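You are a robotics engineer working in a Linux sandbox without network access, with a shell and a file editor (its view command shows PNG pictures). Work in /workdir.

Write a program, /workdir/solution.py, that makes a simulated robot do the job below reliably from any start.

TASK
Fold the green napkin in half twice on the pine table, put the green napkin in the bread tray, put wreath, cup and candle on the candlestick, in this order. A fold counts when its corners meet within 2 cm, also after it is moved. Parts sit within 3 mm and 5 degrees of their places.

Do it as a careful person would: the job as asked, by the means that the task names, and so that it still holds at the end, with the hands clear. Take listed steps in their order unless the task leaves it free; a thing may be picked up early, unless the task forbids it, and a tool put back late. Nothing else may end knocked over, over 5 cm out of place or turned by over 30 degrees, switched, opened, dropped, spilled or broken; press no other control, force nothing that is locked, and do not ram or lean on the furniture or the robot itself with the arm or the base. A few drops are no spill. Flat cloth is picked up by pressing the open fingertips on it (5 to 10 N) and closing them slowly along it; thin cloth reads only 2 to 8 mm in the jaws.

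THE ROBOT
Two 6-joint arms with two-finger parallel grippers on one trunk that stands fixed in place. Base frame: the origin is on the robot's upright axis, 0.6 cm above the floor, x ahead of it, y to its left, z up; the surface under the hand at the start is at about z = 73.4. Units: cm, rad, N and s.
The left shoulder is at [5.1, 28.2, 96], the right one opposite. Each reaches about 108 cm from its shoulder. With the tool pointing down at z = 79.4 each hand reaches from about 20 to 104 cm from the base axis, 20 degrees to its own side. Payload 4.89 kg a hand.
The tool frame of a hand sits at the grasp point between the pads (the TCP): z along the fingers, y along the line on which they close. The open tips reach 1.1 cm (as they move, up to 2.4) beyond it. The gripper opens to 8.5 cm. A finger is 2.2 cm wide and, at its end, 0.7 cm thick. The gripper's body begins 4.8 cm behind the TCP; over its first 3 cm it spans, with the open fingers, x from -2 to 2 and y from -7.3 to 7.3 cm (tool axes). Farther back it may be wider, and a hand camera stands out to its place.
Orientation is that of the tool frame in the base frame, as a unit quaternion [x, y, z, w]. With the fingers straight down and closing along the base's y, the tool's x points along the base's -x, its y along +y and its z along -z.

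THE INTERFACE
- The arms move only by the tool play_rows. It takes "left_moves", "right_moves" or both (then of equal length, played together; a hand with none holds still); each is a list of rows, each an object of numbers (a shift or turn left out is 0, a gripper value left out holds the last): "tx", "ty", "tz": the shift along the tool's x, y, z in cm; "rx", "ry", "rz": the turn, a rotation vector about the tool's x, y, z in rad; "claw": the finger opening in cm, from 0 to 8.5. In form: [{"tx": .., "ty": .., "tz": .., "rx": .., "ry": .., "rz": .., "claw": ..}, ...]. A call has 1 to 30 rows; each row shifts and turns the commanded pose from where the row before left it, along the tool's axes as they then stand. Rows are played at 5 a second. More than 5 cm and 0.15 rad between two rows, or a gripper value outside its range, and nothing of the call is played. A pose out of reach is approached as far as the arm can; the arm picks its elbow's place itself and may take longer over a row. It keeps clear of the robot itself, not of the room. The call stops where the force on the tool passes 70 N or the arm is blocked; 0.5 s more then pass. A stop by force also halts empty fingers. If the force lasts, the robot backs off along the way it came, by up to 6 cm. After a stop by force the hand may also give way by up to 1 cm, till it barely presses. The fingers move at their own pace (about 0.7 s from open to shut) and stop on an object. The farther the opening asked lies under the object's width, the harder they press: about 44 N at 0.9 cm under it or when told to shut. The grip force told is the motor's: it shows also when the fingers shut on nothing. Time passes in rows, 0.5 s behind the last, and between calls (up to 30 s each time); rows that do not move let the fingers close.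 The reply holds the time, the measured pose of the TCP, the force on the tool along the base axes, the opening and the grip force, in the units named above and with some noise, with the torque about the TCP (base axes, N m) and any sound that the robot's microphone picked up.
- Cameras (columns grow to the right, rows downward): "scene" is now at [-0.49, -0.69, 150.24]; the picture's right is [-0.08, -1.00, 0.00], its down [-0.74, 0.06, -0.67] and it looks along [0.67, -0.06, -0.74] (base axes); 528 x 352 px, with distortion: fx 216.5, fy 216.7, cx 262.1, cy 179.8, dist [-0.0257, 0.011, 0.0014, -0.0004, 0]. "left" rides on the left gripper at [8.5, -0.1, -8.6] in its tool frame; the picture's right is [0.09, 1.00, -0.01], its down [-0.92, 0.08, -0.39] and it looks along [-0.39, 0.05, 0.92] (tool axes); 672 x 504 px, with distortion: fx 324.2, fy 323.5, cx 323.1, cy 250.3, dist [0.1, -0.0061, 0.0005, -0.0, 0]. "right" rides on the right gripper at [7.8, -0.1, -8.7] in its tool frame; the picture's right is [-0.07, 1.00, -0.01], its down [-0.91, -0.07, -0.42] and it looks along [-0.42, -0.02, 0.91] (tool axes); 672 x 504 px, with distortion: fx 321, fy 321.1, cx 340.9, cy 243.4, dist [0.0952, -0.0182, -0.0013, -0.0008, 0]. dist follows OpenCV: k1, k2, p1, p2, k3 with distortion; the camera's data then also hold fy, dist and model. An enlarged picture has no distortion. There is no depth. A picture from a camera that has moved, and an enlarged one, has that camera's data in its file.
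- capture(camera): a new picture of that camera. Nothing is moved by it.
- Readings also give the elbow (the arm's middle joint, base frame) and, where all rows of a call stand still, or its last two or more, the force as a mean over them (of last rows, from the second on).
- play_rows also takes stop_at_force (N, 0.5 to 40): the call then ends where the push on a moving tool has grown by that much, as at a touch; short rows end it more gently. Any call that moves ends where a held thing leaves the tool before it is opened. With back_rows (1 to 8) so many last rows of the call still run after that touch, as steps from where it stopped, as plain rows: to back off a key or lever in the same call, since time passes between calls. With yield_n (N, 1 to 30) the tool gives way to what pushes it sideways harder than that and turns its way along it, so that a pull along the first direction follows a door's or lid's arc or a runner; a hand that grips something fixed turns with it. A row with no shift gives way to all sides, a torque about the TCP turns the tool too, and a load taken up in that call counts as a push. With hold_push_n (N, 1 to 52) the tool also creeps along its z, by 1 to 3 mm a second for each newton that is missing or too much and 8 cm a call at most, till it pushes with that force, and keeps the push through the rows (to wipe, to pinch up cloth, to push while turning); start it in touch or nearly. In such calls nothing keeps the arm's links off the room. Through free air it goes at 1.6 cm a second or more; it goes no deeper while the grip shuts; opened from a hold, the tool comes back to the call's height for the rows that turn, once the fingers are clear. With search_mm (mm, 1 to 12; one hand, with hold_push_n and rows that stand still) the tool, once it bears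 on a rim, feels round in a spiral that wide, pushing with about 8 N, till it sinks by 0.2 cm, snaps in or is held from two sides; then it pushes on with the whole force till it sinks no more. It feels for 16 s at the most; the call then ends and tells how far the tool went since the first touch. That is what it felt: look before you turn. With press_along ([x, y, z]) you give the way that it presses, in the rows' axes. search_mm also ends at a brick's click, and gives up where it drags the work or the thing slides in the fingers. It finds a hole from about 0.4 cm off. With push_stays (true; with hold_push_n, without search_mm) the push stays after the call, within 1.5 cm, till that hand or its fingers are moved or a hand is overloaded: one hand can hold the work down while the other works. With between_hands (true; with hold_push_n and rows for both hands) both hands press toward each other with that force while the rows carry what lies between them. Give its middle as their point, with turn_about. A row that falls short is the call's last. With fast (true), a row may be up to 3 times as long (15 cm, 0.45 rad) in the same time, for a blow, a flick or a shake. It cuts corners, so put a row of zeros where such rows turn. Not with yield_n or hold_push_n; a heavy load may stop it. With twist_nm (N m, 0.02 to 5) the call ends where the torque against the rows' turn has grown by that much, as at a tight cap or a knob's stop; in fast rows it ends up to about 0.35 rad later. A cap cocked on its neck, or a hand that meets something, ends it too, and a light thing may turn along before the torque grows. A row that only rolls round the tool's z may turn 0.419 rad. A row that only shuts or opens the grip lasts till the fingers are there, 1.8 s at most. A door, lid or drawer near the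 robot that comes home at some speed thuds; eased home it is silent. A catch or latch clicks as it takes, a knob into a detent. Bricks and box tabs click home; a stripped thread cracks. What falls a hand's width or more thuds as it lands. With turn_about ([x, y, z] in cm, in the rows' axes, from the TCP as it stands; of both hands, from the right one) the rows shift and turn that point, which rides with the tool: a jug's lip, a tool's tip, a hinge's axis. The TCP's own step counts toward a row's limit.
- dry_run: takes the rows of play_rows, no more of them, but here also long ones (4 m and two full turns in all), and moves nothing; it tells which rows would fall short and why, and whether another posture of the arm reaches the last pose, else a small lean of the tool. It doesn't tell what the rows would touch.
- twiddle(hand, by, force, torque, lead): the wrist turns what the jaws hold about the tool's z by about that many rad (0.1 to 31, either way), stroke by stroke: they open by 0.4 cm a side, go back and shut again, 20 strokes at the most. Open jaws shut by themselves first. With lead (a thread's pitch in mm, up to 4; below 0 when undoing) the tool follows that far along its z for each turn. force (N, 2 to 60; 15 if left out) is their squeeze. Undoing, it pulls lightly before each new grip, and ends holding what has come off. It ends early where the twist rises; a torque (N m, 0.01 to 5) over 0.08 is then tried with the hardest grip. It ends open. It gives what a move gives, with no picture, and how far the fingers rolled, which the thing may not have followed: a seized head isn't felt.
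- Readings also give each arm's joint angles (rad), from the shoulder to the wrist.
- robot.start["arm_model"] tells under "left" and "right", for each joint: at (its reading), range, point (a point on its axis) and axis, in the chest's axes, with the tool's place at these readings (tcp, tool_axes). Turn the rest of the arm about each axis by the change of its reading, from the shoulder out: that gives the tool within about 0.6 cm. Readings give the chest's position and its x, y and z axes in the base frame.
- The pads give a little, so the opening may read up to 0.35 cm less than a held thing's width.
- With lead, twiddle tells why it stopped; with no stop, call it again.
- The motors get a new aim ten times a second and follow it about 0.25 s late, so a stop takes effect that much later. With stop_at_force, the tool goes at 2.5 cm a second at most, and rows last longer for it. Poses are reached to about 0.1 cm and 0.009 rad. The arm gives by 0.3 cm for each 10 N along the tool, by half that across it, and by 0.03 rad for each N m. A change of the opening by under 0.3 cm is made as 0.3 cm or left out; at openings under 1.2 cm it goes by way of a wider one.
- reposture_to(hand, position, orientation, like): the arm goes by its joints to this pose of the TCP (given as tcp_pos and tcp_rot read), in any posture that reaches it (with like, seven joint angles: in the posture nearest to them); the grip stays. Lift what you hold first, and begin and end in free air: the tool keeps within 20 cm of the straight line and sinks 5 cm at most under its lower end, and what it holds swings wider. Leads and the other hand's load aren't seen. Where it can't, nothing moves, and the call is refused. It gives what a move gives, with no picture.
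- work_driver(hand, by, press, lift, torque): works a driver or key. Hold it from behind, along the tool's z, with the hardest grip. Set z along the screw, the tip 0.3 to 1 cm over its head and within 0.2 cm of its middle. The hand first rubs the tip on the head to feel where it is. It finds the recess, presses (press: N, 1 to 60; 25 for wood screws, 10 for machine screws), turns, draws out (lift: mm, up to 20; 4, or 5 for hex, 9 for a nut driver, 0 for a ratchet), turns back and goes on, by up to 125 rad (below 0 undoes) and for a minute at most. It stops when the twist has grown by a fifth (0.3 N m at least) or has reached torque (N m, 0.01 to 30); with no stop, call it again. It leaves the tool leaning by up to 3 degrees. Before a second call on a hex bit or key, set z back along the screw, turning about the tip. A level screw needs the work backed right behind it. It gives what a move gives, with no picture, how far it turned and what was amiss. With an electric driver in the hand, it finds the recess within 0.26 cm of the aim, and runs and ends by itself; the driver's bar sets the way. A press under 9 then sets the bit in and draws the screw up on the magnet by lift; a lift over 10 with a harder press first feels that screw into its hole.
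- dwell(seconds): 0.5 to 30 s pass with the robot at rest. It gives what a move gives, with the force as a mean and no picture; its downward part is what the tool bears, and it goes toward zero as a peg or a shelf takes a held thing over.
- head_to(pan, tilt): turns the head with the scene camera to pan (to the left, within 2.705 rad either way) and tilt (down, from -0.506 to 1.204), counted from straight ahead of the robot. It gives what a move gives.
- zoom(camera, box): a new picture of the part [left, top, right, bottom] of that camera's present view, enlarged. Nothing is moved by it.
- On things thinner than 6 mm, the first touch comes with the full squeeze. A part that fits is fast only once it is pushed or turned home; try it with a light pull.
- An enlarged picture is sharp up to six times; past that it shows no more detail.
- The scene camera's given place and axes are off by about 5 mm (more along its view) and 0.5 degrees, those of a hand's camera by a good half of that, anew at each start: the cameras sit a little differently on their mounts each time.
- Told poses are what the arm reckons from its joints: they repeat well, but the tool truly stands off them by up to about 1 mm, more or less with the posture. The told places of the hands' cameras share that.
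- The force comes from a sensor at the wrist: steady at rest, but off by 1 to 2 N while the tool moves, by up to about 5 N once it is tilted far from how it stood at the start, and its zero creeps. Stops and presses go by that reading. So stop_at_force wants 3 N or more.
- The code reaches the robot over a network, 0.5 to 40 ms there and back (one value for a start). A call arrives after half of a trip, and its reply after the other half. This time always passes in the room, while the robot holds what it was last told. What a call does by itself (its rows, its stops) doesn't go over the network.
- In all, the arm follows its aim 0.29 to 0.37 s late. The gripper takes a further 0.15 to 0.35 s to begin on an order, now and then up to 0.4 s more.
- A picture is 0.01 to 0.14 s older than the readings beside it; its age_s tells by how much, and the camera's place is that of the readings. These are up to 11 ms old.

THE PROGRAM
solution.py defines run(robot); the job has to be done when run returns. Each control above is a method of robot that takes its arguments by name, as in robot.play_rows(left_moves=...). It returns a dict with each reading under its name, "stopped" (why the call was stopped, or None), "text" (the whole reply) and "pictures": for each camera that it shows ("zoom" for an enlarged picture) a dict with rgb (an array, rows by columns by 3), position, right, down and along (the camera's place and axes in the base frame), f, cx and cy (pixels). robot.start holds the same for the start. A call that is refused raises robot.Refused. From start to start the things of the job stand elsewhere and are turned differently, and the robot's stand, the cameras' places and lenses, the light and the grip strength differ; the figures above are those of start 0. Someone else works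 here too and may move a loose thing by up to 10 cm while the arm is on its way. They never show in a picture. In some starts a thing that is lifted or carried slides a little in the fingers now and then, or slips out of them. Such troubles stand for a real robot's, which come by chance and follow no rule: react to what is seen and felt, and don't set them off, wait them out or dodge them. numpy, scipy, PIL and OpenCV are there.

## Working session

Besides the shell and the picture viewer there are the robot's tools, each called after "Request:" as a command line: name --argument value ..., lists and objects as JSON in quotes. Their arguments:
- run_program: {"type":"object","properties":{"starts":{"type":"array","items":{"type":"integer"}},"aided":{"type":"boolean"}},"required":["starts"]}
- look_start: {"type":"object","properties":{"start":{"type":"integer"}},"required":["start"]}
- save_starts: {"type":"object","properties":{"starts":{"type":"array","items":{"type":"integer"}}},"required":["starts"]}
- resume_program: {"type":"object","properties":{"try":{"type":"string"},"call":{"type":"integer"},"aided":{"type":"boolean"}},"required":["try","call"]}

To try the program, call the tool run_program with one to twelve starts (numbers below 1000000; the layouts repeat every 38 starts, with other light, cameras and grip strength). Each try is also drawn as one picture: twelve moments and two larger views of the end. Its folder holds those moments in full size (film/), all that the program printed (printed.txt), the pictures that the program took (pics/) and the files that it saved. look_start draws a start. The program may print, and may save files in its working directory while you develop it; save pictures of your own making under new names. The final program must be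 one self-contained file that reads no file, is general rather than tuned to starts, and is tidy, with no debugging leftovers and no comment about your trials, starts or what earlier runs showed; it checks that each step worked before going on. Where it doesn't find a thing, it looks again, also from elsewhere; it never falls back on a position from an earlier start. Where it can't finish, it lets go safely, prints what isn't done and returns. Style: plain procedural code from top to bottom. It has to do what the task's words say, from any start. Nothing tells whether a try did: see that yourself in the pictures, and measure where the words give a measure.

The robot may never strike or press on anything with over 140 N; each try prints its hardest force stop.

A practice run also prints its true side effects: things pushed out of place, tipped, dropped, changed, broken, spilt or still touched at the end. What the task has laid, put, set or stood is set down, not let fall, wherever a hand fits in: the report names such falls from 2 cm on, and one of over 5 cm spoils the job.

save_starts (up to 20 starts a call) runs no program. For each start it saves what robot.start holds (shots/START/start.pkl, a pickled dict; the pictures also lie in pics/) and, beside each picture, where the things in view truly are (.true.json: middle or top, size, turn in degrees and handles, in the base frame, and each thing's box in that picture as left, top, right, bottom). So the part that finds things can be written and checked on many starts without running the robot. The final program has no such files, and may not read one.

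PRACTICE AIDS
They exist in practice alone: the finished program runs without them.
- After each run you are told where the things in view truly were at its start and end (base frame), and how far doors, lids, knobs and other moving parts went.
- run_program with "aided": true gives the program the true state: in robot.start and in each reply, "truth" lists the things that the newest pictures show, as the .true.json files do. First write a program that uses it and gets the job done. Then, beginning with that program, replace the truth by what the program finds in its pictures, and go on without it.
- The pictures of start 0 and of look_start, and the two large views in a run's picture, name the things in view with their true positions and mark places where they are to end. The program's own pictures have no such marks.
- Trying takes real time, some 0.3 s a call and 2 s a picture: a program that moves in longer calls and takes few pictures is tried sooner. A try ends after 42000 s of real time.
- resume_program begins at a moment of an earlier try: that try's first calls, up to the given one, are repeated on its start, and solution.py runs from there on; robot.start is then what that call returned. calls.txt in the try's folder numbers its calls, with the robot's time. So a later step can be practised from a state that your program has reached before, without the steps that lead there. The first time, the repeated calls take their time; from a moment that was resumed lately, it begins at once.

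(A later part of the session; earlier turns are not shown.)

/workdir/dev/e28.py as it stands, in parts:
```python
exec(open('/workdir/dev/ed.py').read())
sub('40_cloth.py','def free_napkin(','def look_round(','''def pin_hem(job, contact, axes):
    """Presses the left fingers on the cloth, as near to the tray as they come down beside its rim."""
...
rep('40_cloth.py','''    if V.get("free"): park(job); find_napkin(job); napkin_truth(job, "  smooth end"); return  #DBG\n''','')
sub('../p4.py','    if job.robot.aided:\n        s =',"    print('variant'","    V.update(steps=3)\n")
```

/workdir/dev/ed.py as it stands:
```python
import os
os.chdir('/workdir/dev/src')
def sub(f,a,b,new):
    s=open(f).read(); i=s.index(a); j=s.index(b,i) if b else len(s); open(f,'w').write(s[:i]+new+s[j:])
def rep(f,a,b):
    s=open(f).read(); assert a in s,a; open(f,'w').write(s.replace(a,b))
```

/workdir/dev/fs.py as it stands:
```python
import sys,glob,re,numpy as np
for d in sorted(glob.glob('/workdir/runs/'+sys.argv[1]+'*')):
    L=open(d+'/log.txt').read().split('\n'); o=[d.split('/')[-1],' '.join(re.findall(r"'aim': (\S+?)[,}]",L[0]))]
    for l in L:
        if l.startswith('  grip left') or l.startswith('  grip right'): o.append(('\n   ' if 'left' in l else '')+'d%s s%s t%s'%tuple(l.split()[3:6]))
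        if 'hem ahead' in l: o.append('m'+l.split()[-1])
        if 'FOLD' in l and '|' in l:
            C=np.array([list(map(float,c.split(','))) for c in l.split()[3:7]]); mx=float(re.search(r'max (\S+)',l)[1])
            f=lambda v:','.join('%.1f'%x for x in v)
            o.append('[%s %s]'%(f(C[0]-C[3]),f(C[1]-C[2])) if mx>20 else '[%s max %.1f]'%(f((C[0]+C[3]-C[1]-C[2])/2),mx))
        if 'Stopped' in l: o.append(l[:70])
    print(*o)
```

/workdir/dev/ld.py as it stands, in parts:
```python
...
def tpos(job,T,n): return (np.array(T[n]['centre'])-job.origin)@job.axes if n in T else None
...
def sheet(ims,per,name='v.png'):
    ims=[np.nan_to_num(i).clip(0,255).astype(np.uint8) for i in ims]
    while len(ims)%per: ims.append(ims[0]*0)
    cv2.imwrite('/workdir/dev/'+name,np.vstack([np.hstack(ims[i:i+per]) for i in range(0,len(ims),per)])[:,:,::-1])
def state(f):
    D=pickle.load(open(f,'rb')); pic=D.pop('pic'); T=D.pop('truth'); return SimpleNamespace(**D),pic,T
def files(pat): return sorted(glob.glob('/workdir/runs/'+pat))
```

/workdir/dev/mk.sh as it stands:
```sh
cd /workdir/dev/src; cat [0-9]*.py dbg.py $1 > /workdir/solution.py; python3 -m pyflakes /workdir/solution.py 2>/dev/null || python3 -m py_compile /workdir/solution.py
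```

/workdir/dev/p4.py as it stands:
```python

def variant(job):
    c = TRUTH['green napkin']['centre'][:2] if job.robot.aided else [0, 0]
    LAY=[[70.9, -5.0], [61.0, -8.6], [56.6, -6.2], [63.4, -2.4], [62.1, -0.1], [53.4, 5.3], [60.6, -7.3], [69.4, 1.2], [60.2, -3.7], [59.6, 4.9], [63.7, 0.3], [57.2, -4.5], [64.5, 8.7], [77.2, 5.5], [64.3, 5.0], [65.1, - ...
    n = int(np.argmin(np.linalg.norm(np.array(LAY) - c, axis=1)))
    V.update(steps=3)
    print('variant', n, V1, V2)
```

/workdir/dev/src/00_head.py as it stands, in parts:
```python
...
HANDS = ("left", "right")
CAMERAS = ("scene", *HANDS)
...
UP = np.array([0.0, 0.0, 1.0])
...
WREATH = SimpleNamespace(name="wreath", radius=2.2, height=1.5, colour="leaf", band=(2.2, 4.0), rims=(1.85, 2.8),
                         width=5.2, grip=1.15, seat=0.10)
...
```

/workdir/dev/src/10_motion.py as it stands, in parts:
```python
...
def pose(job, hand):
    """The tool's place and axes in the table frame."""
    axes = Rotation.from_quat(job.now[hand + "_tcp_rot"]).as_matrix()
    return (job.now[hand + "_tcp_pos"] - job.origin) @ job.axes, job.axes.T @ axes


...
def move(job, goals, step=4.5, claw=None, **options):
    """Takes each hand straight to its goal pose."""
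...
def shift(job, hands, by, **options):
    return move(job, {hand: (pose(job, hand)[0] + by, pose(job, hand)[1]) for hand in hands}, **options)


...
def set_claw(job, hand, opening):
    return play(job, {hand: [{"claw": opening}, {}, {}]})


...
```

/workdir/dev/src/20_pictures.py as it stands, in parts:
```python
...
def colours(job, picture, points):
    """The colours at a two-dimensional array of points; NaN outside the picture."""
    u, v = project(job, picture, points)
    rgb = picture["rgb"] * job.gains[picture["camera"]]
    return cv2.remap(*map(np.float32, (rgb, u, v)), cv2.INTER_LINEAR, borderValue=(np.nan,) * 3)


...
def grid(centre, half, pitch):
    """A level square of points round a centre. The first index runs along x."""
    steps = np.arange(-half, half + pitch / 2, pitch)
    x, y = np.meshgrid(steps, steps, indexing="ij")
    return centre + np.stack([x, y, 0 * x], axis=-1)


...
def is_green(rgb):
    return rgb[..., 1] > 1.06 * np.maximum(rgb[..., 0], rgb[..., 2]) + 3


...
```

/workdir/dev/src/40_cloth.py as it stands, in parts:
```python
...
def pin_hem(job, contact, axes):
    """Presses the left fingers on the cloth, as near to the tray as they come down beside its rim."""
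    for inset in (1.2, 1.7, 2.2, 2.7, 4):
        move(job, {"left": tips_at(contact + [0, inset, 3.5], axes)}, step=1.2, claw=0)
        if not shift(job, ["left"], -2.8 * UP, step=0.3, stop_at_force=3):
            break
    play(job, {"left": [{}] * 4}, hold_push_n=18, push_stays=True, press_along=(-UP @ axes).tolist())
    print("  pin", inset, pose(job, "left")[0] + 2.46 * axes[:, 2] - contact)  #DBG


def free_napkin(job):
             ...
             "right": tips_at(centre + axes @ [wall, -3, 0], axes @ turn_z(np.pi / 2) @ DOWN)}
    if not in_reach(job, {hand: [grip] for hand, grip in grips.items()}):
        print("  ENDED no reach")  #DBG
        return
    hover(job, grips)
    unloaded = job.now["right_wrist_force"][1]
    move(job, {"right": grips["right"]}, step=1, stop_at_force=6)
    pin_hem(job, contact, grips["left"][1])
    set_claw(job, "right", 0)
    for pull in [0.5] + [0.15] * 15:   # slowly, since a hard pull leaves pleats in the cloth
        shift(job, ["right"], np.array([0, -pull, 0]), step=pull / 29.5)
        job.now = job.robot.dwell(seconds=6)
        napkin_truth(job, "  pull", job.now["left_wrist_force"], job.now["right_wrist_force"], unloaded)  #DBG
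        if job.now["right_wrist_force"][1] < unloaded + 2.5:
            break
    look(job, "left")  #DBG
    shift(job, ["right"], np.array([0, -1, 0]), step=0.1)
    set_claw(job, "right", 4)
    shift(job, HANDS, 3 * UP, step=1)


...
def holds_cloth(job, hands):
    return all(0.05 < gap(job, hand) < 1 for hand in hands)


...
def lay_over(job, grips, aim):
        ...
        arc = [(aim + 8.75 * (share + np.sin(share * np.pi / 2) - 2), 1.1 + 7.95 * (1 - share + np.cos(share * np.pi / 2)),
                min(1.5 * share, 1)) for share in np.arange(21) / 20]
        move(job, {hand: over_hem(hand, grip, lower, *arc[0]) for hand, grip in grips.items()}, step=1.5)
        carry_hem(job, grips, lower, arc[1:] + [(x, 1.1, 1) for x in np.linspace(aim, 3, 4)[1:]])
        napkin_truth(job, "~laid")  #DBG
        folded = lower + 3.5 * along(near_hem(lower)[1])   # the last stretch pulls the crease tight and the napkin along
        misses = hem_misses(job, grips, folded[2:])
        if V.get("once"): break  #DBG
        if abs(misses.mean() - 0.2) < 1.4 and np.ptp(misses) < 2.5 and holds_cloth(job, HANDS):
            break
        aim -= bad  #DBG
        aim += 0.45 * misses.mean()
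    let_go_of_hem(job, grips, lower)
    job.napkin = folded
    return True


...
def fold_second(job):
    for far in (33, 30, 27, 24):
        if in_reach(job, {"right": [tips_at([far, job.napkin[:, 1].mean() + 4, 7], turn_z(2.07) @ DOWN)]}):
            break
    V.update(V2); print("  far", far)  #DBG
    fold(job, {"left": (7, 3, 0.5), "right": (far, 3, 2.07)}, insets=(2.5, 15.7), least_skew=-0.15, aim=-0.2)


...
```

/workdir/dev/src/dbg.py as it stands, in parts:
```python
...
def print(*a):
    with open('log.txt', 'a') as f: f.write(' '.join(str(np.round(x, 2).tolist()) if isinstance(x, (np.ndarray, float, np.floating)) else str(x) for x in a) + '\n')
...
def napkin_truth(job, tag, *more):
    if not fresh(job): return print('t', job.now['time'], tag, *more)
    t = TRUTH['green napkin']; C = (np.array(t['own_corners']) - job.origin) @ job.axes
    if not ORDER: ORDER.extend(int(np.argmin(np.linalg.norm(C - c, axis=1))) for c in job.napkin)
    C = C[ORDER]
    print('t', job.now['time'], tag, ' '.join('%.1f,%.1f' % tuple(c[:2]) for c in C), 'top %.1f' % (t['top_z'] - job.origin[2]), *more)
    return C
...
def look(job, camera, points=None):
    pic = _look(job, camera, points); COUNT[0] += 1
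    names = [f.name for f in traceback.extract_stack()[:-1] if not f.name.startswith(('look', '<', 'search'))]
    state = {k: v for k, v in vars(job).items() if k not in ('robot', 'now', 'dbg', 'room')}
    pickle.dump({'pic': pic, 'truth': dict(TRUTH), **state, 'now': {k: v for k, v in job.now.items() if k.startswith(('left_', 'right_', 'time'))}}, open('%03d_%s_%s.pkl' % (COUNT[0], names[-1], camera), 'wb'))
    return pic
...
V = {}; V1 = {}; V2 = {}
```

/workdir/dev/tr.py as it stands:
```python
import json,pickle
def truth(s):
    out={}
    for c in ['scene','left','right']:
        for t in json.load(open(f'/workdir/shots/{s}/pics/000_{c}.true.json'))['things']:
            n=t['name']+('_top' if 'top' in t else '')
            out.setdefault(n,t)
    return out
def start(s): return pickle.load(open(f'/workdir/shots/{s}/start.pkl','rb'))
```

View /workdir/dev/v.png

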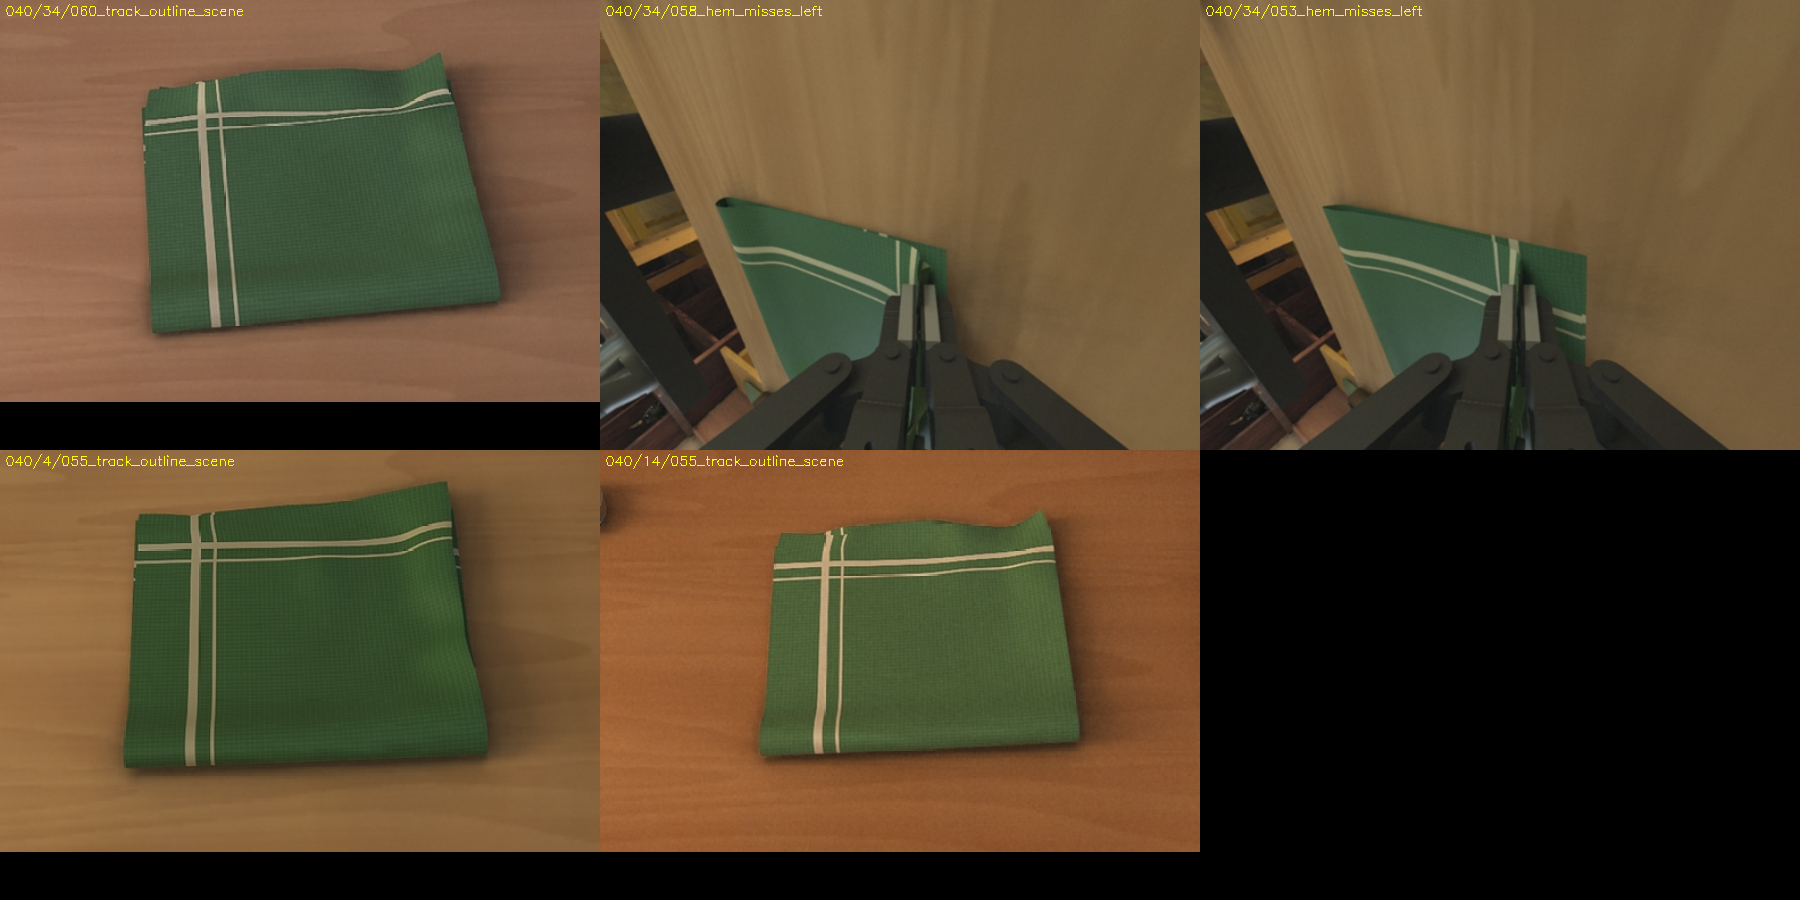

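```bash
cd /workdir/dev; cat > e29.py <<'EOF'
exec(open('/workdir/dev/ed.py').read())
sub('40_cloth.py','''    set_claw(job, "right", 0)
    for pull in''','''    set_claw(job, "right", 4)
    shift(job, HANDS, 3''','''    napkin_truth(job, "  pull pinned")  #DBG
    set_claw(job, "right", 0)
    napkin_truth(job, "  pull shut", job.now["right_wrist_force"])  #DBG
    place, axes = pose(job, "right")
    for pull in np.arange(0.15, 3.5, 0.15):   # slowly, since a hard pull leaves pleats in the cloth
        move(job, {"right": (place - [0, pull, 0], axes)}, step=0.004)
        napkin_truth(job, "  pull", job.now["left_wrist_force"], job.now["right_wrist_force"], unloaded)  #DBG
        if pull > 0.5 and job.now["right_wrist_force"][1] < unloaded + 2.5:
            break
    look(job, "left")  #DBG
    shift(job, ["right"], np.array([0, -1, 0]), step=0.1)
    napkin_truth(job, "  pull end", job.now["right_wrist_force"])  #DBG
''')
rep('40_cloth.py','''    print("  pin", inset,''','''    print("  pin", inset,''')
rep('40_cloth.py','''        if abs(misses.mean() - 0.2) < 1.4 and np.ptp(misses) < 2.5 and holds_cloth(job, HANDS):''','''        if np.abs(misses - 0.3).min() < 2 and holds_cloth(job, HANDS):''')
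rep('40_cloth.py','aim=-0.2','aim=-0.45')
rep('../p4.py',"    V.update(steps=3)\n","    V.update(steps=3 if n in (11, 14) else 7)\n")
EOF
python3 e29.py; sh mk.sh ../p4.py
```

```text
(no output)
```

Request:
run_program --starts '[11,90,41,48,51,54,57,59]' --aided true

```text
start 11: the program ran to its end; ended at 307 s after 255 calls; force stops 0; side effects: none; picture: runs/041_start11/film.png
truly, at the start (base frame, cm): green napkin middle [57.2, -4.5, 73.6], its own corners [[37.5, 15.8, 73.6], [36.9, -24.2, 73.6], [76.7, -24.8, 74.1], [77.5, 15.2, 73.6]], 100% lying open; pine table top [68.6, -53.3, 73.6], turned -177.0 degrees; bread tray top [65.1, -40.2, 74.2], turned -77.0 degrees; brass candlestick middle [70.5, 27.7, 78.4], turned 99.0 degrees; leaf wreath middle [47.0, 27.6, 74.4], turned -167.0 degrees; drip cup middle [60.9, 24.7, 74.4], turned -110.0 degrees; red candle middle [35.4, 27.8, 75.0], turned -164.0 degrees; bread tray middle [65.1, -40.2, 74.9], turned -77.0 degrees; candle rest middle [35.3, 28.1, 74.1], turned -74.0 degrees; door lever middle [99.9, 60.2, 101.7], turned to -0.0 degrees (shut 0.0, open 40.0)
truly, at the end (base frame, cm): green napkin middle [51.0, -4.4, 74.1], its own corners [[60.6, 5.0, 73.7], [61.0, 5.0, 73.7], [60.0, 5.3, 73.6], [58.6, 1.5, 74.2]], 24% lying open; pine table top [68.6, -53.3, 73.6], turned -177.0 degrees; bread tray top [63.7, -39.2, 74.2], turned -70.0 degrees; brass candlestick middle [70.5, 27.7, 78.4], turned 99.0 degrees; leaf wreath middle [47.0, 27.6, 74.4], turned -167.0 degrees; drip cup middle [60.9, 24.7, 74.4], turned -110.0 degrees; red candle middle [35.4, 27.8, 75.0], turned -164.0 degrees
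truly, parts that move: door lever turns from 0 (shut) to 40 (open) degrees: -0 at the start, -0 to -0 on the way, -0 at the end

start 90: the program ran to its end; ended at 307 s after 246 calls; force stops 0; side effects: none; picture: runs/041_start90/film.png
truly, at the start (base frame, cm): green napkin middle [64.3, 5.0, 73.3], its own corners [[43.7, 24.3, 73.3], [45.0, -15.6, 73.3], [84.9, -14.4, 73.3], [83.6, 25.6, 73.3]], 100% lying open; pine table top [74.3, -44.5, 73.3], turned 179.0 degrees; bread tray top [69.8, -31.5, 73.8], turned -99.0 degrees; brass candlestick middle [89.1, 32.9, 77.9], turned -72.0 degrees; leaf wreath middle [59.5, 36.1, 74.0], turned -85.0 degrees; drip cup middle [74.2, 30.2, 74.0], turned -152.0 degrees; red candle middle [47.0, 39.5, 74.6], turned 87.0 degrees; candle rest middle [47.0, 39.8, 73.8], turned -93.0 degrees; bread tray middle [69.8, -31.5, 74.4], turned -99.0 degrees
truly, at the end (base frame, cm): green napkin middle [62.7, 6.6, 73.6], its own corners [[71.4, 17.0, 74.5], [70.4, 13.8, 73.3], [72.0, 14.0, 73.3], [62.2, 2.8, 73.8]], 25% lying open; pine table top [74.3, -44.5, 73.3], turned 179.0 degrees; bread tray top [68.1, -31.3, 73.8], turned -99.0 degrees; brass candlestick middle [89.1, 32.9, 77.9], turned -72.0 degrees; leaf wreath middle [59.5, 36.1, 74.0], turned -85.0 degrees; drip cup middle [74.2, 30.2, 74.0], turned -152.0 degrees; red candle middle [47.0, 39.5, 74.6], turned 87.0 degrees

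start 41: the program ran to its end; ended at 318 s after 331 calls; force stops 0; side effects: none; picture: runs/041_start41/film.png
truly, at the start (base frame, cm): green napkin middle [63.4, -2.4, 73.5], its own corners [[45.8, 19.7, 73.5], [41.2, -20.0, 73.5], [81.0, -24.6, 73.5], [85.5, 15.2, 73.5]], 100% lying open; pine table top [67.5, -54.2, 73.5], turned 173.0 degrees; bread tray top [57.4, -39.8, 74.1], turned -91.0 degrees; brass candlestick middle [83.8, 23.2, 78.4], turned 4.0 degrees; leaf wreath middle [59.1, 29.4, 74.3], turned -88.0 degrees; drip cup middle [71.7, 23.6, 74.3], turned -130.0 degrees; red candle middle [49.2, 32.6, 74.9], turned 88.0 degrees; bread tray middle [57.4, -39.8, 74.8], turned -91.0 degrees; candle rest middle [49.2, 32.9, 74.0], turned -92.0 degrees
truly, at the end (base frame, cm): green napkin middle [56.3, -39.6, 75.0], its own corners [[48.7, -31.2, 74.3], [49.2, -30.2, 74.2], [48.8, -29.5, 74.2], [48.4, -30.9, 74.3]], 24% lying open; pine table top [67.5, -54.2, 73.5], turned 173.0 degrees; bread tray top [57.4, -39.8, 74.1], turned -91.0 degrees; brass candlestick middle [83.8, 23.2, 78.4], turned 4.0 degrees; leaf wreath middle [83.9, 23.2, 75.3], turned -88.0 degrees; drip cup middle [83.8, 23.1, 81.5], turned -131.0 degrees; red candle middle [83.8, 23.3, 88.0], turned -54.0 degrees

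start 48: the program ran to its end; ended at 318 s after 309 calls; force stops 0; side effects: none; picture: runs/041_start48/film.png
truly, at the start (base frame, cm): green napkin middle [63.7, 0.3, 74.1], its own corners [[43.5, 20.0, 74.1], [43.9, -19.9, 74.1], [83.9, -19.5, 74.1], [83.5, 20.5, 74.1]], 100% lying open; pine table top [71.1, -51.1, 74.1], turned -180.0 degrees; bread tray top [65.4, -37.8, 74.7], turned -85.0 degrees; brass candlestick middle [85.3, 33.8, 78.7], turned -99.0 degrees; leaf wreath middle [57.7, 35.7, 74.8], turned -79.0 degrees; drip cup middle [53.8, 23.9, 74.8], turned -99.0 degrees; red candle middle [45.7, 30.3, 75.3], turned 59.0 degrees; candle rest middle [45.9, 31.2, 74.6], turned -73.0 degrees
truly, at the end (base frame, cm): green napkin middle [64.7, -38.0, 75.1], its own corners [[55.0, -30.3, 75.0], [55.5, -30.0, 74.9], [55.4, -30.0, 74.7], [55.2, -31.4, 75.0]], 25% lying open; pine table top [71.1, -51.1, 74.1], turned -180.0 degrees; bread tray top [65.4, -37.8, 74.7], turned -85.0 degrees; brass candlestick middle [76.1, 32.4, 78.7], turned -99.0 degrees; leaf wreath middle [76.3, 32.4, 75.7], turned -79.0 degrees; drip cup middle [76.1, 32.4, 81.7], turned -99.0 degrees; red candle middle [76.0, 32.5, 87.8], turned -52.0 degrees
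truly, parts that move: door lever turns from 0 (shut) to 40 (open) degrees: -0 at the start, -0 to -0 on the way, -0 at the end

start 51: the program ran to its end; ended at 102 s after 126 calls; force stops 0; side effects: none; picture: runs/041_start51/film.png
truly, at the start (base frame, cm): green napkin middle [77.2, 5.5, 73.2], its own corners [[55.3, 23.5, 73.2], [59.2, -16.3, 73.2], [99.0, -12.5, 73.2], [95.2, 27.3, 73.2]], 100% lying open; pine table top [85.3, -43.6, 73.2], turned -176.0 degrees; bread tray top [76.9, -29.5, 73.8], turned -85.0 degrees; brass candlestick middle [88.4, 36.5, 77.8], turned 124.0 degrees; leaf wreath middle [64.1, 41.2, 73.9], turned -77.0 degrees; drip cup middle [65.7, 32.6, 73.9], turned -111.0 degrees; red candle middle [49.5, 36.2, 74.5], turned 89.0 degrees; candle rest middle [49.5, 36.6, 73.7], turned -91.0 degrees; bread tray middle [76.9, -29.5, 74.4], turned -85.0 degrees
truly, at the end (base frame, cm): green napkin middle [77.1, 9.3, 73.3], its own corners [[70.6, 29.7, 73.5], [97.2, 1.3, 73.3], [97.7, 1.0, 73.2], [71.0, 30.6, 73.2]], 52% lying open; pine table top [85.3, -43.6, 73.2], turned -176.0 degrees; bread tray top [76.9, -29.5, 73.8], turned -85.0 degrees; brass candlestick middle [88.4, 36.5, 77.8], turned 124.0 degrees; leaf wreath middle [64.1, 41.2, 73.9], turned -77.0 degrees; drip cup middle [65.7, 32.6, 73.9], turned -111.0 degrees; red candle middle [49.5, 36.2, 74.5], turned 89.0 degrees

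start 54: the program ran to its end; ended at 356 s after 329 calls; force stops 0; side effects: none; picture: runs/041_start54/film.png
truly, at the start (base frame, cm): green napkin middle [69.9, -9.0, 75.0], its own corners [[51.0, 12.0, 75.0], [49.0, -27.9, 75.0], [88.9, -30.0, 75.0], [90.9, 10.0, 75.0]], 100% lying open; pine table top [68.0, -59.4, 75.0], turned 174.0 degrees; bread tray top [61.8, -45.6, 75.5], turned -89.0 degrees; brass candlestick middle [87.1, 24.9, 79.9], turned 179.0 degrees; leaf wreath middle [58.1, 26.3, 75.7], turned -122.0 degrees; drip cup middle [75.2, 29.0, 75.7], turned -24.0 degrees; red candle middle [48.1, 22.0, 76.3], turned -97.0 degrees; candle rest middle [48.2, 21.6, 75.5], turned -57.0 degrees; bread tray middle [61.8, -45.6, 76.2], turned -89.0 degrees
truly, at the end (base frame, cm): green napkin middle [60.8, -44.8, 76.2], its own corners [[52.6, -37.2, 75.7], [52.3, -36.2, 75.8], [52.7, -35.8, 75.8], [52.2, -37.6, 76.0]], 23% lying open; pine table top [68.0, -59.4, 75.0], turned 174.0 degrees; bread tray top [61.8, -45.6, 75.5], turned -89.0 degrees; brass candlestick middle [87.0, 25.0, 79.9], turned 179.0 degrees; leaf wreath middle [87.2, 24.9, 76.7], turned -107.0 degrees; drip cup middle [75.2, 29.0, 75.7], turned -24.0 degrees; red candle middle [48.1, 22.0, 76.3], turned -97.0 degrees
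truly, parts that move: door lever turns from 0 (shut) to 40 (open) degrees: -0 at the start, -0 to -0 on the way, -0 at the end

start 57: the program ran to its end; ended at 303 s after 338 calls; force stops 0; side effects: none; picture: runs/041_start57/film.png
truly, at the start (base frame, cm): green napkin middle [71.9, -10.3, 73.3], its own corners [[50.6, 8.3, 73.3], [53.4, -31.6, 73.3], [93.3, -28.8, 73.3], [90.5, 11.1, 73.3]], 100% lying open; pine table top [83.1, -60.3, 73.2], turned -180.0 degrees; bread tray top [64.4, -49.2, 73.9], turned -88.0 degrees; brass candlestick middle [93.3, 25.7, 78.1], turned -135.0 degrees; leaf wreath middle [72.6, 25.9, 74.0], turned -111.0 degrees; drip cup middle [73.5, 15.5, 74.0], turned -85.0 degrees; red candle middle [54.1, 23.0, 74.6], turned 70.0 degrees; candle rest middle [54.8, 24.2, 73.8], turned -60.0 degrees; bread tray middle [64.4, -49.2, 74.6], turned -88.0 degrees
truly, at the end (base frame, cm): green napkin middle [64.1, -48.0, 74.6], its own corners [[55.6, -40.6, 74.4], [56.0, -40.1, 74.4], [55.3, -39.9, 74.4], [54.9, -40.8, 74.4]], 23% lying open; pine table top [83.1, -60.3, 73.2], turned -180.0 degrees; bread tray top [64.4, -49.2, 73.9], turned -88.0 degrees; brass candlestick middle [93.3, 25.7, 78.1], turned -135.0 degrees; leaf wreath middle [93.4, 25.7, 75.0], turned -106.0 degrees; drip cup middle [93.3, 25.6, 81.2], turned -85.0 degrees; red candle middle [93.2, 25.7, 87.5], turned -46.0 degrees; candle rest middle [54.8, 24.2, 73.8], turned -60.0 degrees
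truly, parts that move: door lever turns from 0 (shut) to 40 (open) degrees: -0 at the start, -0 to -0 on the way, -0 at the end

start 59: the program ran to its end; ended at 308 s after 319 calls; force stops 0; side effects: none; picture: runs/041_start59/film.png
truly, at the start (base frame, cm): green napkin middle [53.4, 6.7, 74.6], its own corners [[32.7, 26.0, 74.6], [34.0, -14.0, 74.6], [74.0, -12.6, 74.6], [72.7, 27.3, 74.6]], 100% lying open; pine table top [67.5, -43.1, 74.6], turned -179.0 degrees; bread tray top [49.7, -29.4, 75.2], turned -86.0 degrees; brass candlestick middle [72.6, 35.0, 79.5], turned -108.0 degrees; leaf wreath middle [52.4, 44.0, 75.4], turned 26.0 degrees; drip cup middle [51.2, 34.6, 75.4], turned -62.0 degrees; red candle middle [37.4, 35.0, 76.0], turned 164.0 degrees; candle rest middle [37.2, 35.8, 75.2], turned -63.0 degrees
truly, at the end (base frame, cm): green napkin middle [49.1, -29.0, 75.7], its own corners [[39.8, -21.2, 76.3], [39.5, -20.9, 75.6], [42.2, -20.6, 75.6], [41.8, -21.0, 76.0]], 25% lying open; pine table top [67.5, -43.1, 74.6], turned -179.0 degrees; bread tray top [49.7, -29.4, 75.2], turned -86.0 degrees; brass candlestick middle [72.6, 35.0, 79.5], turned -108.0 degrees; leaf wreath middle [72.5, 35.0, 76.4], turned 25.0 degrees; drip cup middle [72.7, 35.0, 82.7], turned -63.0 degrees; red candle middle [72.6, 35.0, 89.2], turned -60.0 degrees; bread tray middle [49.7, -29.4, 75.8], turned -86.0 degrees
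```

```bash
cd /workdir/dev; python3 fs.py 041 | sed -E 's/\[[^]]*\] \[/[/'| cut -c1-170; echo; tail -12 ../runs/041_start51/log.txt | grep -v "^  File\|^    "; grep -E "far|plan|ENDED|slide|lost" ../runs/041_start51/log.txt | cut -c1-260; echo; grep -E -A30 "in tray \(" ../runs/041_start54/log.txt | tail -32 | cut -c1-130
```

```text
041_start11  
   d2.24 s0.1 t-0.7 d2.41 s0.3 t-0.7 
   d2.4 s0.1 t-0.7 d1.7 s0.2 t-0.7 m0.0 m-2.03 [3.5,-0.7,0.2 -0.3,-1.0,0.1] 
   d2.01 s-0.15 t-0.7 d2.14 s-0.15 t-0.7 m0.55 m1.54 [-1.0,-1.9,0.3 max 4.3]
041_start41  
   d2.28 s0.0 t-0.3 d1.61 s0.0 t-0.7 m0.2 m0.77 [-0.7,-0.9,0.1 -0.8,0.2,0.1] 
   d2.17 s-0.15 t-0.6 d2.34 s-0.15 t-0.7 m0.21 m0.81 [-1.0,-0.2,0.1 max 1.5] [-0.3,-1.2,0.3 max 1.7] [-0.3,-1.3,0.1 max 1.7]
041_start48  
   d2.02 s0.0 t-0.7 d1.6 s0.0 t-0.7 m0.05 m0.38 [-0.1,-0.3,0.0 -0.3,0.4,0.0] 
   d2.11 s-0.15 t-0.7 d2.25 s-0.15 t-0.7 m0.41 m0.05 [-0.6,0.1,0.2 max 1.3] [-0.4,-0.9,0.3 max 1.7] [-0.3,-0.9,0.2 max 1.4]
041_start51  
   d2.0 s0.0 t-0.4 d2.1 s0.0 t-0.3 m1.11 m1.11 [-1.0,-0.5,0.3 -0.1,0.7,0.1] Stopped because the napkin does not lie flat on the table. Not done: t
041_start54  
   d2.03 s0.0 t-0.6 d2.01 s0.2 t-0.7 m0.48 m1.0 [-0.6,-0.3,0.2 -0.2,0.6,0.0] 
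   d2.06 s-0.15 t-0.5 d2.04 s-0.15 t-0.7 m1.13 m1.14 [-1.2,-0.2,0.1 max 1.4] [-0.2,-1.3,-0.3 max 1.9] [0.0,-1.4,0.0 max 1.9] Stopped because the wreath does not sit in it
041_start57  
   d1.58 s0.0 t-0.3 d1.69 s0.0 t-0.5 m0.8 m0.87 [-1.0,-0.3,0.2 -0.8,0.5,0.0] 
   d2.07 s-0.15 t-0.3 d2.13 s-0.15 t-0.4 m1.01 m0.66 [-0.3,-0.1,0.1 max 1.0] [-0.6,-0.6,-0.1 max 1.4] [-0.4,-0.7,0.0 max 1.3]
041_start59  
   d2.05 s0.4 t-0.7 d2.14 s0.0 t-0.7 m-1.67 m-1.11 [2.4,-0.9,0.1 1.9,0.4,0.0] 
   d2.13 s-0.05 t-0.7 d2.08 s-0.15 t-0.7 m0.81 m0.72 [-0.5,-0.3,0.6 max 2.5] [0.1,-0.4,0.8 max 2.7] [-0.0,-0.3,0.5 max 2.7]
041_start90  
   d1.59 s0.1 t-0.7 d1.66 s0.0 t-0.7 
   d2.32 s0.1 t-0.7 d1.55 s0.0 t-0.6 m0.0 m-2.13 [4.1,-0.5,0.0 0.5,2.0,0.8] 
   d1.9 s-0.15 t-0.7 d1.82 s-0.15 t-0.6 m0.61 m-1.8 [-4.3,-4.1,0.8 max 16.9]

RuntimeError: the napkin does not lie flat on the table

t 27.3 ~slide 10.3,19.1 11.1,-20.9 51.1,-20.2 50.4,19.8 top 0.1 [[10.3, 19.0], [11.1, -20.8], [51.1, -20.0], [50.2, 19.9]] [110, 98, 99, 92]
t 43.2 ~slide 10.3,19.1 11.1,-20.9 51.1,-20.2 50.4,19.8 top 0.1 [[10.3, 19.1], [11.1, -20.9], [51.1, -20.1], [50.2, 19.9]] [80, 46, 30, 40]
  plan -0.02 -12.92 [0.0, 1.5] [0.0, 1.5] 0.86
t 50.3 ~slide -1.8,21.0 -2.1,-19.0 37.8,-19.3 38.1,20.7 top 0.2 [[-2.0, 20.9], [-2.1, -19.1], [37.9, -19.2], [38.0, 20.8]] [0, 39, 33, 31]
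  far 33
t 84.9 ~slide 32.4,19.4 32.8,-19.4 32.9,-20.1 33.4,19.9 top 0.6 [[33.3, 19.9], [13.5, 20.1], [12.9, -19.8], [32.9, -19.9]] [82, 97, 94, 109]
t 90.3 ~slide 32.4,19.4 32.8,-19.4 32.9,-20.1 33.4,19.9 top 0.6 [[33.3, 19.9], [13.4, 20.1], [12.9, -19.9], [32.9, -20.0]] [58, 67, 68, 71]
  plan 1.58 -5.33 [8.83, 3.33] [0.0, 1.5] 16.98
  t 95.9 ENDED out of reach ['right hand out of reach, approached as far as the arm can: row 13 (row 13: joint 3 at its end (1 is at the shoulder); short by 0.0 cm and 0.0 rad)'] ['fold_second', 'fold', 'slide_to_edge', 'slide', 'follow']
  t 96.9 ENDED out of reach ['right hand out of reach, approached as far as the arm can: row 2 (row 2: joint 3 at its end (1 is at the shoulder); short by 2.4 cm and 0.0 rad)'] ['slide_to_edge', 'slide', 'shift', 'move', 'follow']
  lost [0, 0, 52, 0]
  t 98.1 ENDED out of reach ['right hand out of reach, approached as far as the arm can: row 2 (row 2: joint 3 at its end (1 is at the shoulder); short by 4.0 cm and 0.0 rad)'] ['search', 'park', 'rise', 'move', 'follow']
    fold(job, {"left": (7, 3, 0.5), "right": (far, 3, 2.07)}, insets=(2.5, 15.7), least_skew=-0.15, aim=-0.45)
    slide_to_edge(job, near_hem, 2, spots)
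  File "solution.py", line 724, in slide_to_edge

t 187.2 FOLD 17.5,-31.6,2.2 17.3,-30.7,2.5 17.5,-30.3,2.6 17.0,-32.0,2.2 | pairs 0.6 0.5 max 1.88 top 3.8
  in tray (array([-2.9, -3.5, -3.8, -2.8]), array([20.3, 21.2]))
t 197.5 FOLD 17.4,-31.5,0.8 17.0,-30.5,0.9 17.3,-30.1,0.9 17.0,-31.9,1.1 | pairs 0.6 0.6 max 1.88 top 3.7
  t 197.5 napkin seen off [1.08, -0.69]
  t 201.2 candlestick seen off [-0.03, -0.03] 4.96 0.84 0.6
  leaves 16.56
  t 207.4 wreath seen off [-0.01, -0.01] 2.1 0.82 0.6
  grip 5.33 43.9
  t 218.8 wreath seen off [-0.05, 0.05] 0.91
  t 220.5 wreath seen off [-0.04, 0.09] 0.92
  socket [-0.05, 0.04, 0.0] 0.68
  above seat 0.02
  t 235.1 candlestick seen off [-0.04, -0.04] 4.96 0.57 0.6
  leaves 34.31
  offset [-0.38, 0.2, 0.0]
  t 235.1 RESULT wreath [-0.09, -0.11] bottom/s 0.09 tilt 0 s 9.9
  above seat 0.0
  t 252.1 candlestick seen off [-0.05, -0.05] 4.96 0.52 0.6
  leaves 34.0
  offset [-0.15, 0.42, 0.0]
  t 252.1 RESULT wreath [0.19, 0.12] bottom/s 0.09 tilt 0 s 9.9
  above seat 0.08
  t 269.2 candlestick seen off [-0.05, -0.01] 4.96 0.47 0.6
  leaves 33.22
  offset [-0.26, 0.26, 0.0]
  t 269.2 RESULT wreath [0.11, -0.09] bottom/s 0.09 tilt 0 s 9.9
  above seat 0.05
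  t 286.2 candlestick seen off [-0.07, 0.03] 5.02 0.43 0.6
  leaves 33.57
  offset [-0.13, 0.4, 0.0]
  t 286.2 RESULT wreath [0.2, 0.02] bottom/s 0.09 tilt 0 s 9.9
  above seat 0.05
```

```bash
cd /workdir/dev; for s in 11 90; do echo == $s; grep -E "pull|gap|pin" ../runs/041_start$s/log.txt | cut -c1-120 | awk 'NR<=7 || NR%3==0'; done
```

```text
== 11
  tray gap -0.97 [43.49, -28.94, 0.1]
  pin 1.7 [0.07, 1.61, 0.11]
t 53.0   pull pinned 7.9,13.6 5.0,-26.3 44.7,-29.1 47.8,10.7 top 0.7
t 55.1   pull shut 7.9,13.3 5.4,-26.6 44.8,-29.2 47.8,10.7 top 0.7 [-1.9, -2.1, 0.7]
t 64.1   pull 7.9,13.3 5.4,-26.6 44.8,-29.2 47.8,10.7 top 0.8 [-1.8, 0.4, 18.0] [-1.8, -1.6, 0.7] -0.1
t 81.7   pull 7.9,13.3 5.4,-26.6 44.8,-29.2 47.8,10.7 top 0.7 [-1.9, 0.3, 18.2] [-1.4, -1.0, 0.8] -0.1
t 107.4   pull 7.9,13.3 5.4,-26.6 44.8,-29.2 47.8,10.7 top 0.7 [-2.1, 0.3, 18.1] [-1.2, -1.3, 0.7] -0.1
t 145.8   pull end 8.0,12.5 6.4,-27.4 44.7,-29.2 47.9,10.6 top 1.2 [-0.3, 6.4, 3.4]
== 90
  tray gap -0.83 [18.32, -14.1, 0.1]
  pin 1.7 [0.09, 1.68, 0.15]
t 53.9   pull pinned 3.3,25.2 5.5,-14.8 45.4,-12.6 43.2,27.3 top 0.5
t 56.0   pull shut 3.4,25.2 5.5,-14.8 45.2,-12.7 43.2,27.2 top 0.5 [-0.3, 0.7, 0.0]
t 65.0   pull 3.4,25.2 5.5,-14.8 45.2,-12.7 43.2,27.2 top 0.5 [-4.6, 2.2, 18.3] [-0.3, 0.0, -0.2] -0.4
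t 82.2   pull 3.4,25.2 5.5,-14.8 45.2,-12.7 43.2,27.2 top 0.5 [-4.0, 2.2, 18.3] [-0.1, 0.5, -0.2] -0.4
t 107.1   pull 3.4,25.2 5.5,-14.8 45.2,-12.7 43.2,27.2 top 0.5 [-4.2, 2.2, 18.3] [-0.3, 0.3, 0.0] -0.4
t 142.8   pull end 3.5,24.8 6.2,-15.1 44.2,-14.0 43.5,26.1 top 1.5 [1.0, 5.7, 0.3]
```

```bash
cd /workdir/dev; cat ld.py; grep -E "FOLD|laid|lifted|closed|edge" ../runs/041_start59/log.txt | head -6| cut -c1-170;  grep -E "FOLD|laid|lifted|closed|edge" ../runs/041_start54/log.txt | head -12| cut -c1-170
```

```text
import pickle,glob,re,time,os,sys
src=''.join(open(f).read() for f in sorted(glob.glob('/workdir/dev/src/[0-9]*.py')))
exec(src)
def load(d,n): return pickle.load(open(f'{d}/{n}.pkl','rb'))
def newjob(origin=(0,0,74),axes=np.eye(3)):
    return SimpleNamespace(origin=np.array(origin,float),axes=axes,mount_error={c:np.zeros(6) for c in ('scene',)+HANDS},middle=np.array([65.,0,0]))
sys.path.insert(0,'/workdir/dev')
import tr
def shot(s):
    T=tr.truth(s); st=tr.start(s); tb=T['pine table_top']; F=turn_z(np.radians(tb['yaw']+180)); O=np.array(tb['top'])-35*F[:,0]; O-=F[:,1]*(O@F[:,1])
    job=newjob(O,F); job.middle=np.array([30.,0,0]); pics={}
    for c,p in st['pictures'].items(): pics[c]={**p,'camera':c,'mount':np.column_stack([p['right'],p['down'],p['along']])}
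    return job,pics,T
def jobof(D):
    job=newjob(D['origin'],D['axes']); job.mount_error=D['mount_error']; job.middle=np.array([30.,0,0]); job.now=D['now']; return job
def tpos(job,T,n): return (np.array(T[n]['centre'])-job.origin)@job.axes if n in T else None
np.set_printoptions(precision=2,suppress=True,linewidth=200)
def sheet(ims,per,name='v.png'):
    ims=[np.nan_to_num(i).clip(0,255).astype(np.uint8) for i in ims]
    while len(ims)%per: ims.append(ims[0]*0)
    cv2.imwrite('/workdir/dev/'+name,np.vstack([np.hstack(ims[i:i+per]) for i in range(0,len(ims),per)])[:,:,::-1])
def state(f):
    D=pickle.load(open(f,'rb')); pic=D.pop('pic'); T=D.pop('truth'); return SimpleNamespace(**D),pic,T
def files(pat): return sorted(glob.glob('/workdir/runs/'+pat))
t 51.2 at edge -2.0,26.0 -2.1,-14.0 37.8,-14.1 37.9,26.0 top 0.1 2
t 63.1 ~closed -1.4,25.5 -1.6,-13.3 37.1,-14.2 37.4,25.8 top 2.9 0.16 0.16
t 65.9 ~lifted -0.8,25.3 -0.8,-13.5 28.5,-14.5 28.8,25.5 top 18.6 [[28.5, -14.6], [28.7, 25.5]] [39, 50, 68, 35]
t 73.5 ~laid 31.1,25.0 31.0,-14.0 30.2,-14.5 30.1,25.5 top 3.3
t 76.2 FOLD 32.2,24.2,2.2 32.0,-14.2,0.0 30.1,-14.6,0.0 30.1,25.4,0.0 | pairs 3.3 1.9 max 40.01 top 2.2
t 85.9 FOLD 32.5,24.5,0.1 32.0,-14.2,0.0 30.1,-14.6,0.0 30.1,25.4,0.0 | pairs 2.5 1.9 max 40.01 top 1.0 [0.16, -0.02, -0.33, 0.51]
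t 47.6 at edge -1.9,17.9 -2.0,-22.1 37.9,-22.2 38.0,17.9 top 0.1 1
t 59.7 ~closed -1.1,17.5 -1.5,-21.3 37.2,-23.0 38.2,17.1 top 2.8 0.13 0.16
t 62.6 ~lifted -0.6,17.4 -0.8,-21.3 28.7,-22.8 29.5,17.2 top 18.5 [[28.8, -22.8], [29.6, 17.3]] [32, 48, 76, 54]
t 70.6 ~laid 31.5,17.0 31.6,-22.2 32.8,-22.8 32.8,17.1 top 3.3
t 73.4 FOLD 32.5,16.5,0.8 32.6,-22.4,0.4 32.9,-23.0,0.1 33.1,16.9,0.1 | pairs 1.0 0.7 max 39.94 top 1.2
t 83.1 FOLD 32.5,16.6,0.3 32.7,-22.4,0.1 32.9,-23.0,0.1 33.1,16.9,0.1 | pairs 0.7 0.6 max 39.94 top 0.6 [0.06, -0.02, -0.14, -0.19]
t 97.8 at edge -1.6,7.5 37.4,7.7 37.9,8.0 -1.9,8.1 top 0.8 1
t 112.3 ~closed -0.7,7.5 36.8,9.6 37.3,9.8 -0.9,7.9 top 1.9 0.16 0.16
t 115.3 ~lifted -0.4,7.6 28.1,9.6 28.5,9.8 -0.6,8.0 top 17.9 [[29.8, -9.9], [28.5, 9.9]] [25, 76, 89, 63]
t 122.9 ~laid 30.0,9.5 31.8,9.9 32.2,10.2 30.2,9.8 top 2.5
t 125.7 FOLD 30.9,9.6,0.2 31.8,9.9,0.1 32.2,10.2,0.1 30.8,10.0,0.2 | pairs 0.4 0.5 max 1.41 top 2.5
t 136.0 FOLD 30.9,9.6,0.2 31.8,9.9,0.1 32.2,10.2,0.1 30.8,10.1,0.2 | pairs 0.5 0.5 max 1.40 top 1.9 [0.18, 0.12, -0.1, -0.19]
```

```bash
cd /workdir/dev; cat > t25.py <<'EOF'
from ld import *
import builtins
ims=[]
for f in files('0[234]*/*wreath_offset*.pkl'):
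    try: job,pic,T=state(f)
    except Exception as e: continue
    if not hasattr(job,'gains'): job.gains=dict.fromkeys(CAMERAS,1.0)
    w=tpos(job,T,'leaf wreath'); s=tpos(job,T,'brass candlestick')
    if np.linalg.norm((w-s)[:2])>2: continue
    centre = job.socket * [1, 1, WREATH.seat] + 0.3 * UP
    points = grid(centre, 6.5, 0.05); distance = np.linalg.norm(points - centre, axis=-1)
    rgb=colours(job,pic,points)
    leaves = is_green(cv2.GaussianBlur(rgb, (3, 3), 0))
    leaves = ndimage.binary_opening(leaves, iterations=2) & (distance < 6) | (distance < 2.3)
    o=(points[leaves].mean(axis=0)-centre)[:2]
    builtins.print(f[14:32],o,(w-s)[:2],o-(w-s)[:2],(centre-s)[:2])
    if '041' in f:
        e=leaves^ndimage.binary_erosion(leaves); r=rgb*1.3; r[e]=[255,0,255]; r[128:133,128:133]=[255,0,0]; ims.append(cv2.resize(r,None,fx=1.5,fy=1.5))
sheet(ims[:10],5)
EOF
python3 t25.py
```

```text
023_start15/026_wr [-0.21 -0.07] [-0.2  -0.11] [-0.02  0.03] [-0.07 -0.03]
023_start15/028_wr [ 0.06 -0.1 ] [ 0.1 -0.1] [-0.05 -0.  ] [ 0.03 -0.03]
023_start15/030_wr [-0.18 -0.06] [-0.1 -0.1] [-0.08  0.05] [ 0.03 -0.03]
023_start15/032_wr [-0.06 -0.17] [ 0.01 -0.2 ] [-0.07  0.03] [ 0.03 -0.03]
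023_start23/027_wr [-0.15 -0.02] [-0.1  -0.01] [-0.05 -0.01] [ 0.01 -0.04]
023_start23/029_wr [-0.09 -0.17] [-0.09 -0.21] [-0.    0.04] [ 0.02 -0.14]
023_start23/031_wr [-0.18 -0.11] [-0.19 -0.11] [0.01 0.  ] [ 0.02 -0.14]
023_start23/033_wr [-0.13 -0.19] [ 0.01 -0.2 ] [-0.14  0.01] [ 0.12 -0.14]
023_start23/035_wr [-0.1 -0.2] [ 0.01 -0.2 ] [-0.12 -0.  ] [ 0.12 -0.14]
023_start23/037_wr [-0.17 -0.15] [-0.09 -0.11] [-0.08 -0.04] [ 0.12 -0.14]
023_start23/039_wr [-0.04 -0.33] [ 0.01 -0.2 ] [-0.05 -0.13] [0.02 0.05]
023_start28/025_wr [0.03 0.09] [0. 0.] [0.03 0.09] [-0.08 -0.02]
023_start28/027_wr [-0.13 -0.18] [ 0.01 -0.2 ] [-0.14  0.02] [ 0.02 -0.02]
023_start28/029_wr [-0.08 -0.2 ] [ 0.01 -0.2 ] [-0.09 -0.  ] [ 0.02 -0.02]
023_start28/031_wr [-0.15 -0.18] [-0.1 -0.1] [-0.05 -0.07] [ 0.02 -0.02]
023_start28/033_wr [-0.11 -0.18] [ 0.01 -0.3 ] [-0.12  0.12] [ 0.03 -0.12]
023_start28/035_wr [-0.15 -0.16] [-0.1 -0.1] [-0.05 -0.06] [ 0.02 -0.02]
023_start28/037_wr [-0.14 -0.16] [-0.09 -0.2 ] [-0.05  0.05] [ 0.03 -0.12]
024_start23/024_wr [0.16 0.07] [0.2  0.01] [-0.04  0.06] [ 0.01 -0.11]
024_start28/025_wr [-0.12 -0.09] [-0.09 -0.1 ] [-0.02  0.02] [-0.11 -0.04]
024_start31/031_wr [-0.38  0.09] [0.1 0. ] [-0.48  0.09] [-0.1  -0.13]
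024_start31/033_wr [-0.28  0.1 ] [0.2  0.01] [-0.48  0.09] [-0.1  -0.13]
024_start31/035_wr [-0.25  0.15] [0.19 0.11] [-0.45  0.04] [-0.1  -0.13]
024_start5/031_wre [0.06 0.01] [ 0.1  -0.01] [-0.04  0.01] [ 0.06 -0.09]
027_start16/079_wr [-0.04  0.11] [-0.01  0.1 ] [-0.03  0.01] [-0.01  0.03]
027_start21/080_wr [0.21 0.12] [0.2 0.1] [0.01 0.03] [-0.17 -0.08]
027_start21/082_wr [ 0.01 -0.06] [ 0.1 -0. ] [-0.09 -0.05] [-0.17 -0.08]
027_start33/083_wr [-0.09  0.2 ] [ 0.1 -0.1] [-0.19  0.3 ] [-0.09 -0.18]
027_start33/085_wr [-0.13  0.3 ] [ 0.1 -0.1] [-0.23  0.4 ] [-0.09 -0.18]
027_start33/087_wr [-0.07  0.23] [ 0.1 -0.1] [-0.17  0.33] [-0.09 -0.18]
029_start0/081_wre [0.15 0.15] [0.2  0.01] [-0.05  0.14] [-0.09 -0.12]
029_start0/083_wre [-0.14  0.14] [-0.1  -0.01] [-0.04  0.15] [-0.09 -0.12]
029_start18/085_wr [0.17 0.08] [0.19 0.11] [-0.02 -0.03] [-0.04 -0.07]
029_start22/081_wr [0.12 0.09] [0.2  0.02] [-0.08  0.07] [-0.   -0.07]
029_start26/081_wr [-0.11 -0.14] [-0.01 -0.1 ] [-0.09 -0.05] [ 0.12 -0.17]
029_start7/090_wre [-0.1  -0.12] [-0.1 -0.1] [-0.01 -0.02] [-0.04 -0.1 ]
029_start8/108_wre [0.05 0.01] [0.1 0. ] [-0.05  0.01] [-0.1  -0.08]
041_start41/091_wr [0.11 0.  ] [0.1  0.01] [ 0.01 -0.01] [ 0.02 -0.04]
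041_start48/087_wr [0.14 0.07] [ 0.2 -0. ] [-0.06  0.07] [ 0.06 -0.01]
041_start54/083_wr [-0.38  0.2 ] [-0.09 -0.11] [-0.29  0.31] [-0.04 -0.04]
041_start54/085_wr [-0.15  0.42] [0.19 0.12] [-0.34  0.3 ] [-0.04 -0.04]
041_start54/087_wr [-0.26  0.26] [ 0.11 -0.09] [-0.37  0.35] [-0.04 -0.04]
041_start54/089_wr [-0.13  0.4 ] [0.2  0.02] [-0.33  0.37] [-0.04 -0.04]
041_start54/091_wr [-0.29  0.3 ] [ 0.11 -0.09] [-0.4   0.39] [-0.04 -0.04]
041_start54/093_wr [-0.3   0.42] [ 0.01 -0.1 ] [-0.31  0.52] [-0.03 -0.14]
041_start54/095_wr [-0.27  0.28] [ 0.21 -0.08] [-0.48  0.36] [ 0.07 -0.13]
041_start57/083_wr [0.15 0.  ] [0.1 0. ] [0.05 0.  ] [-0.05  0.  ]
041_start59/089_wr [-0.12 -0.06] [-0.1  0. ] [-0.02 -0.06] [ 0.06 -0.07]
```

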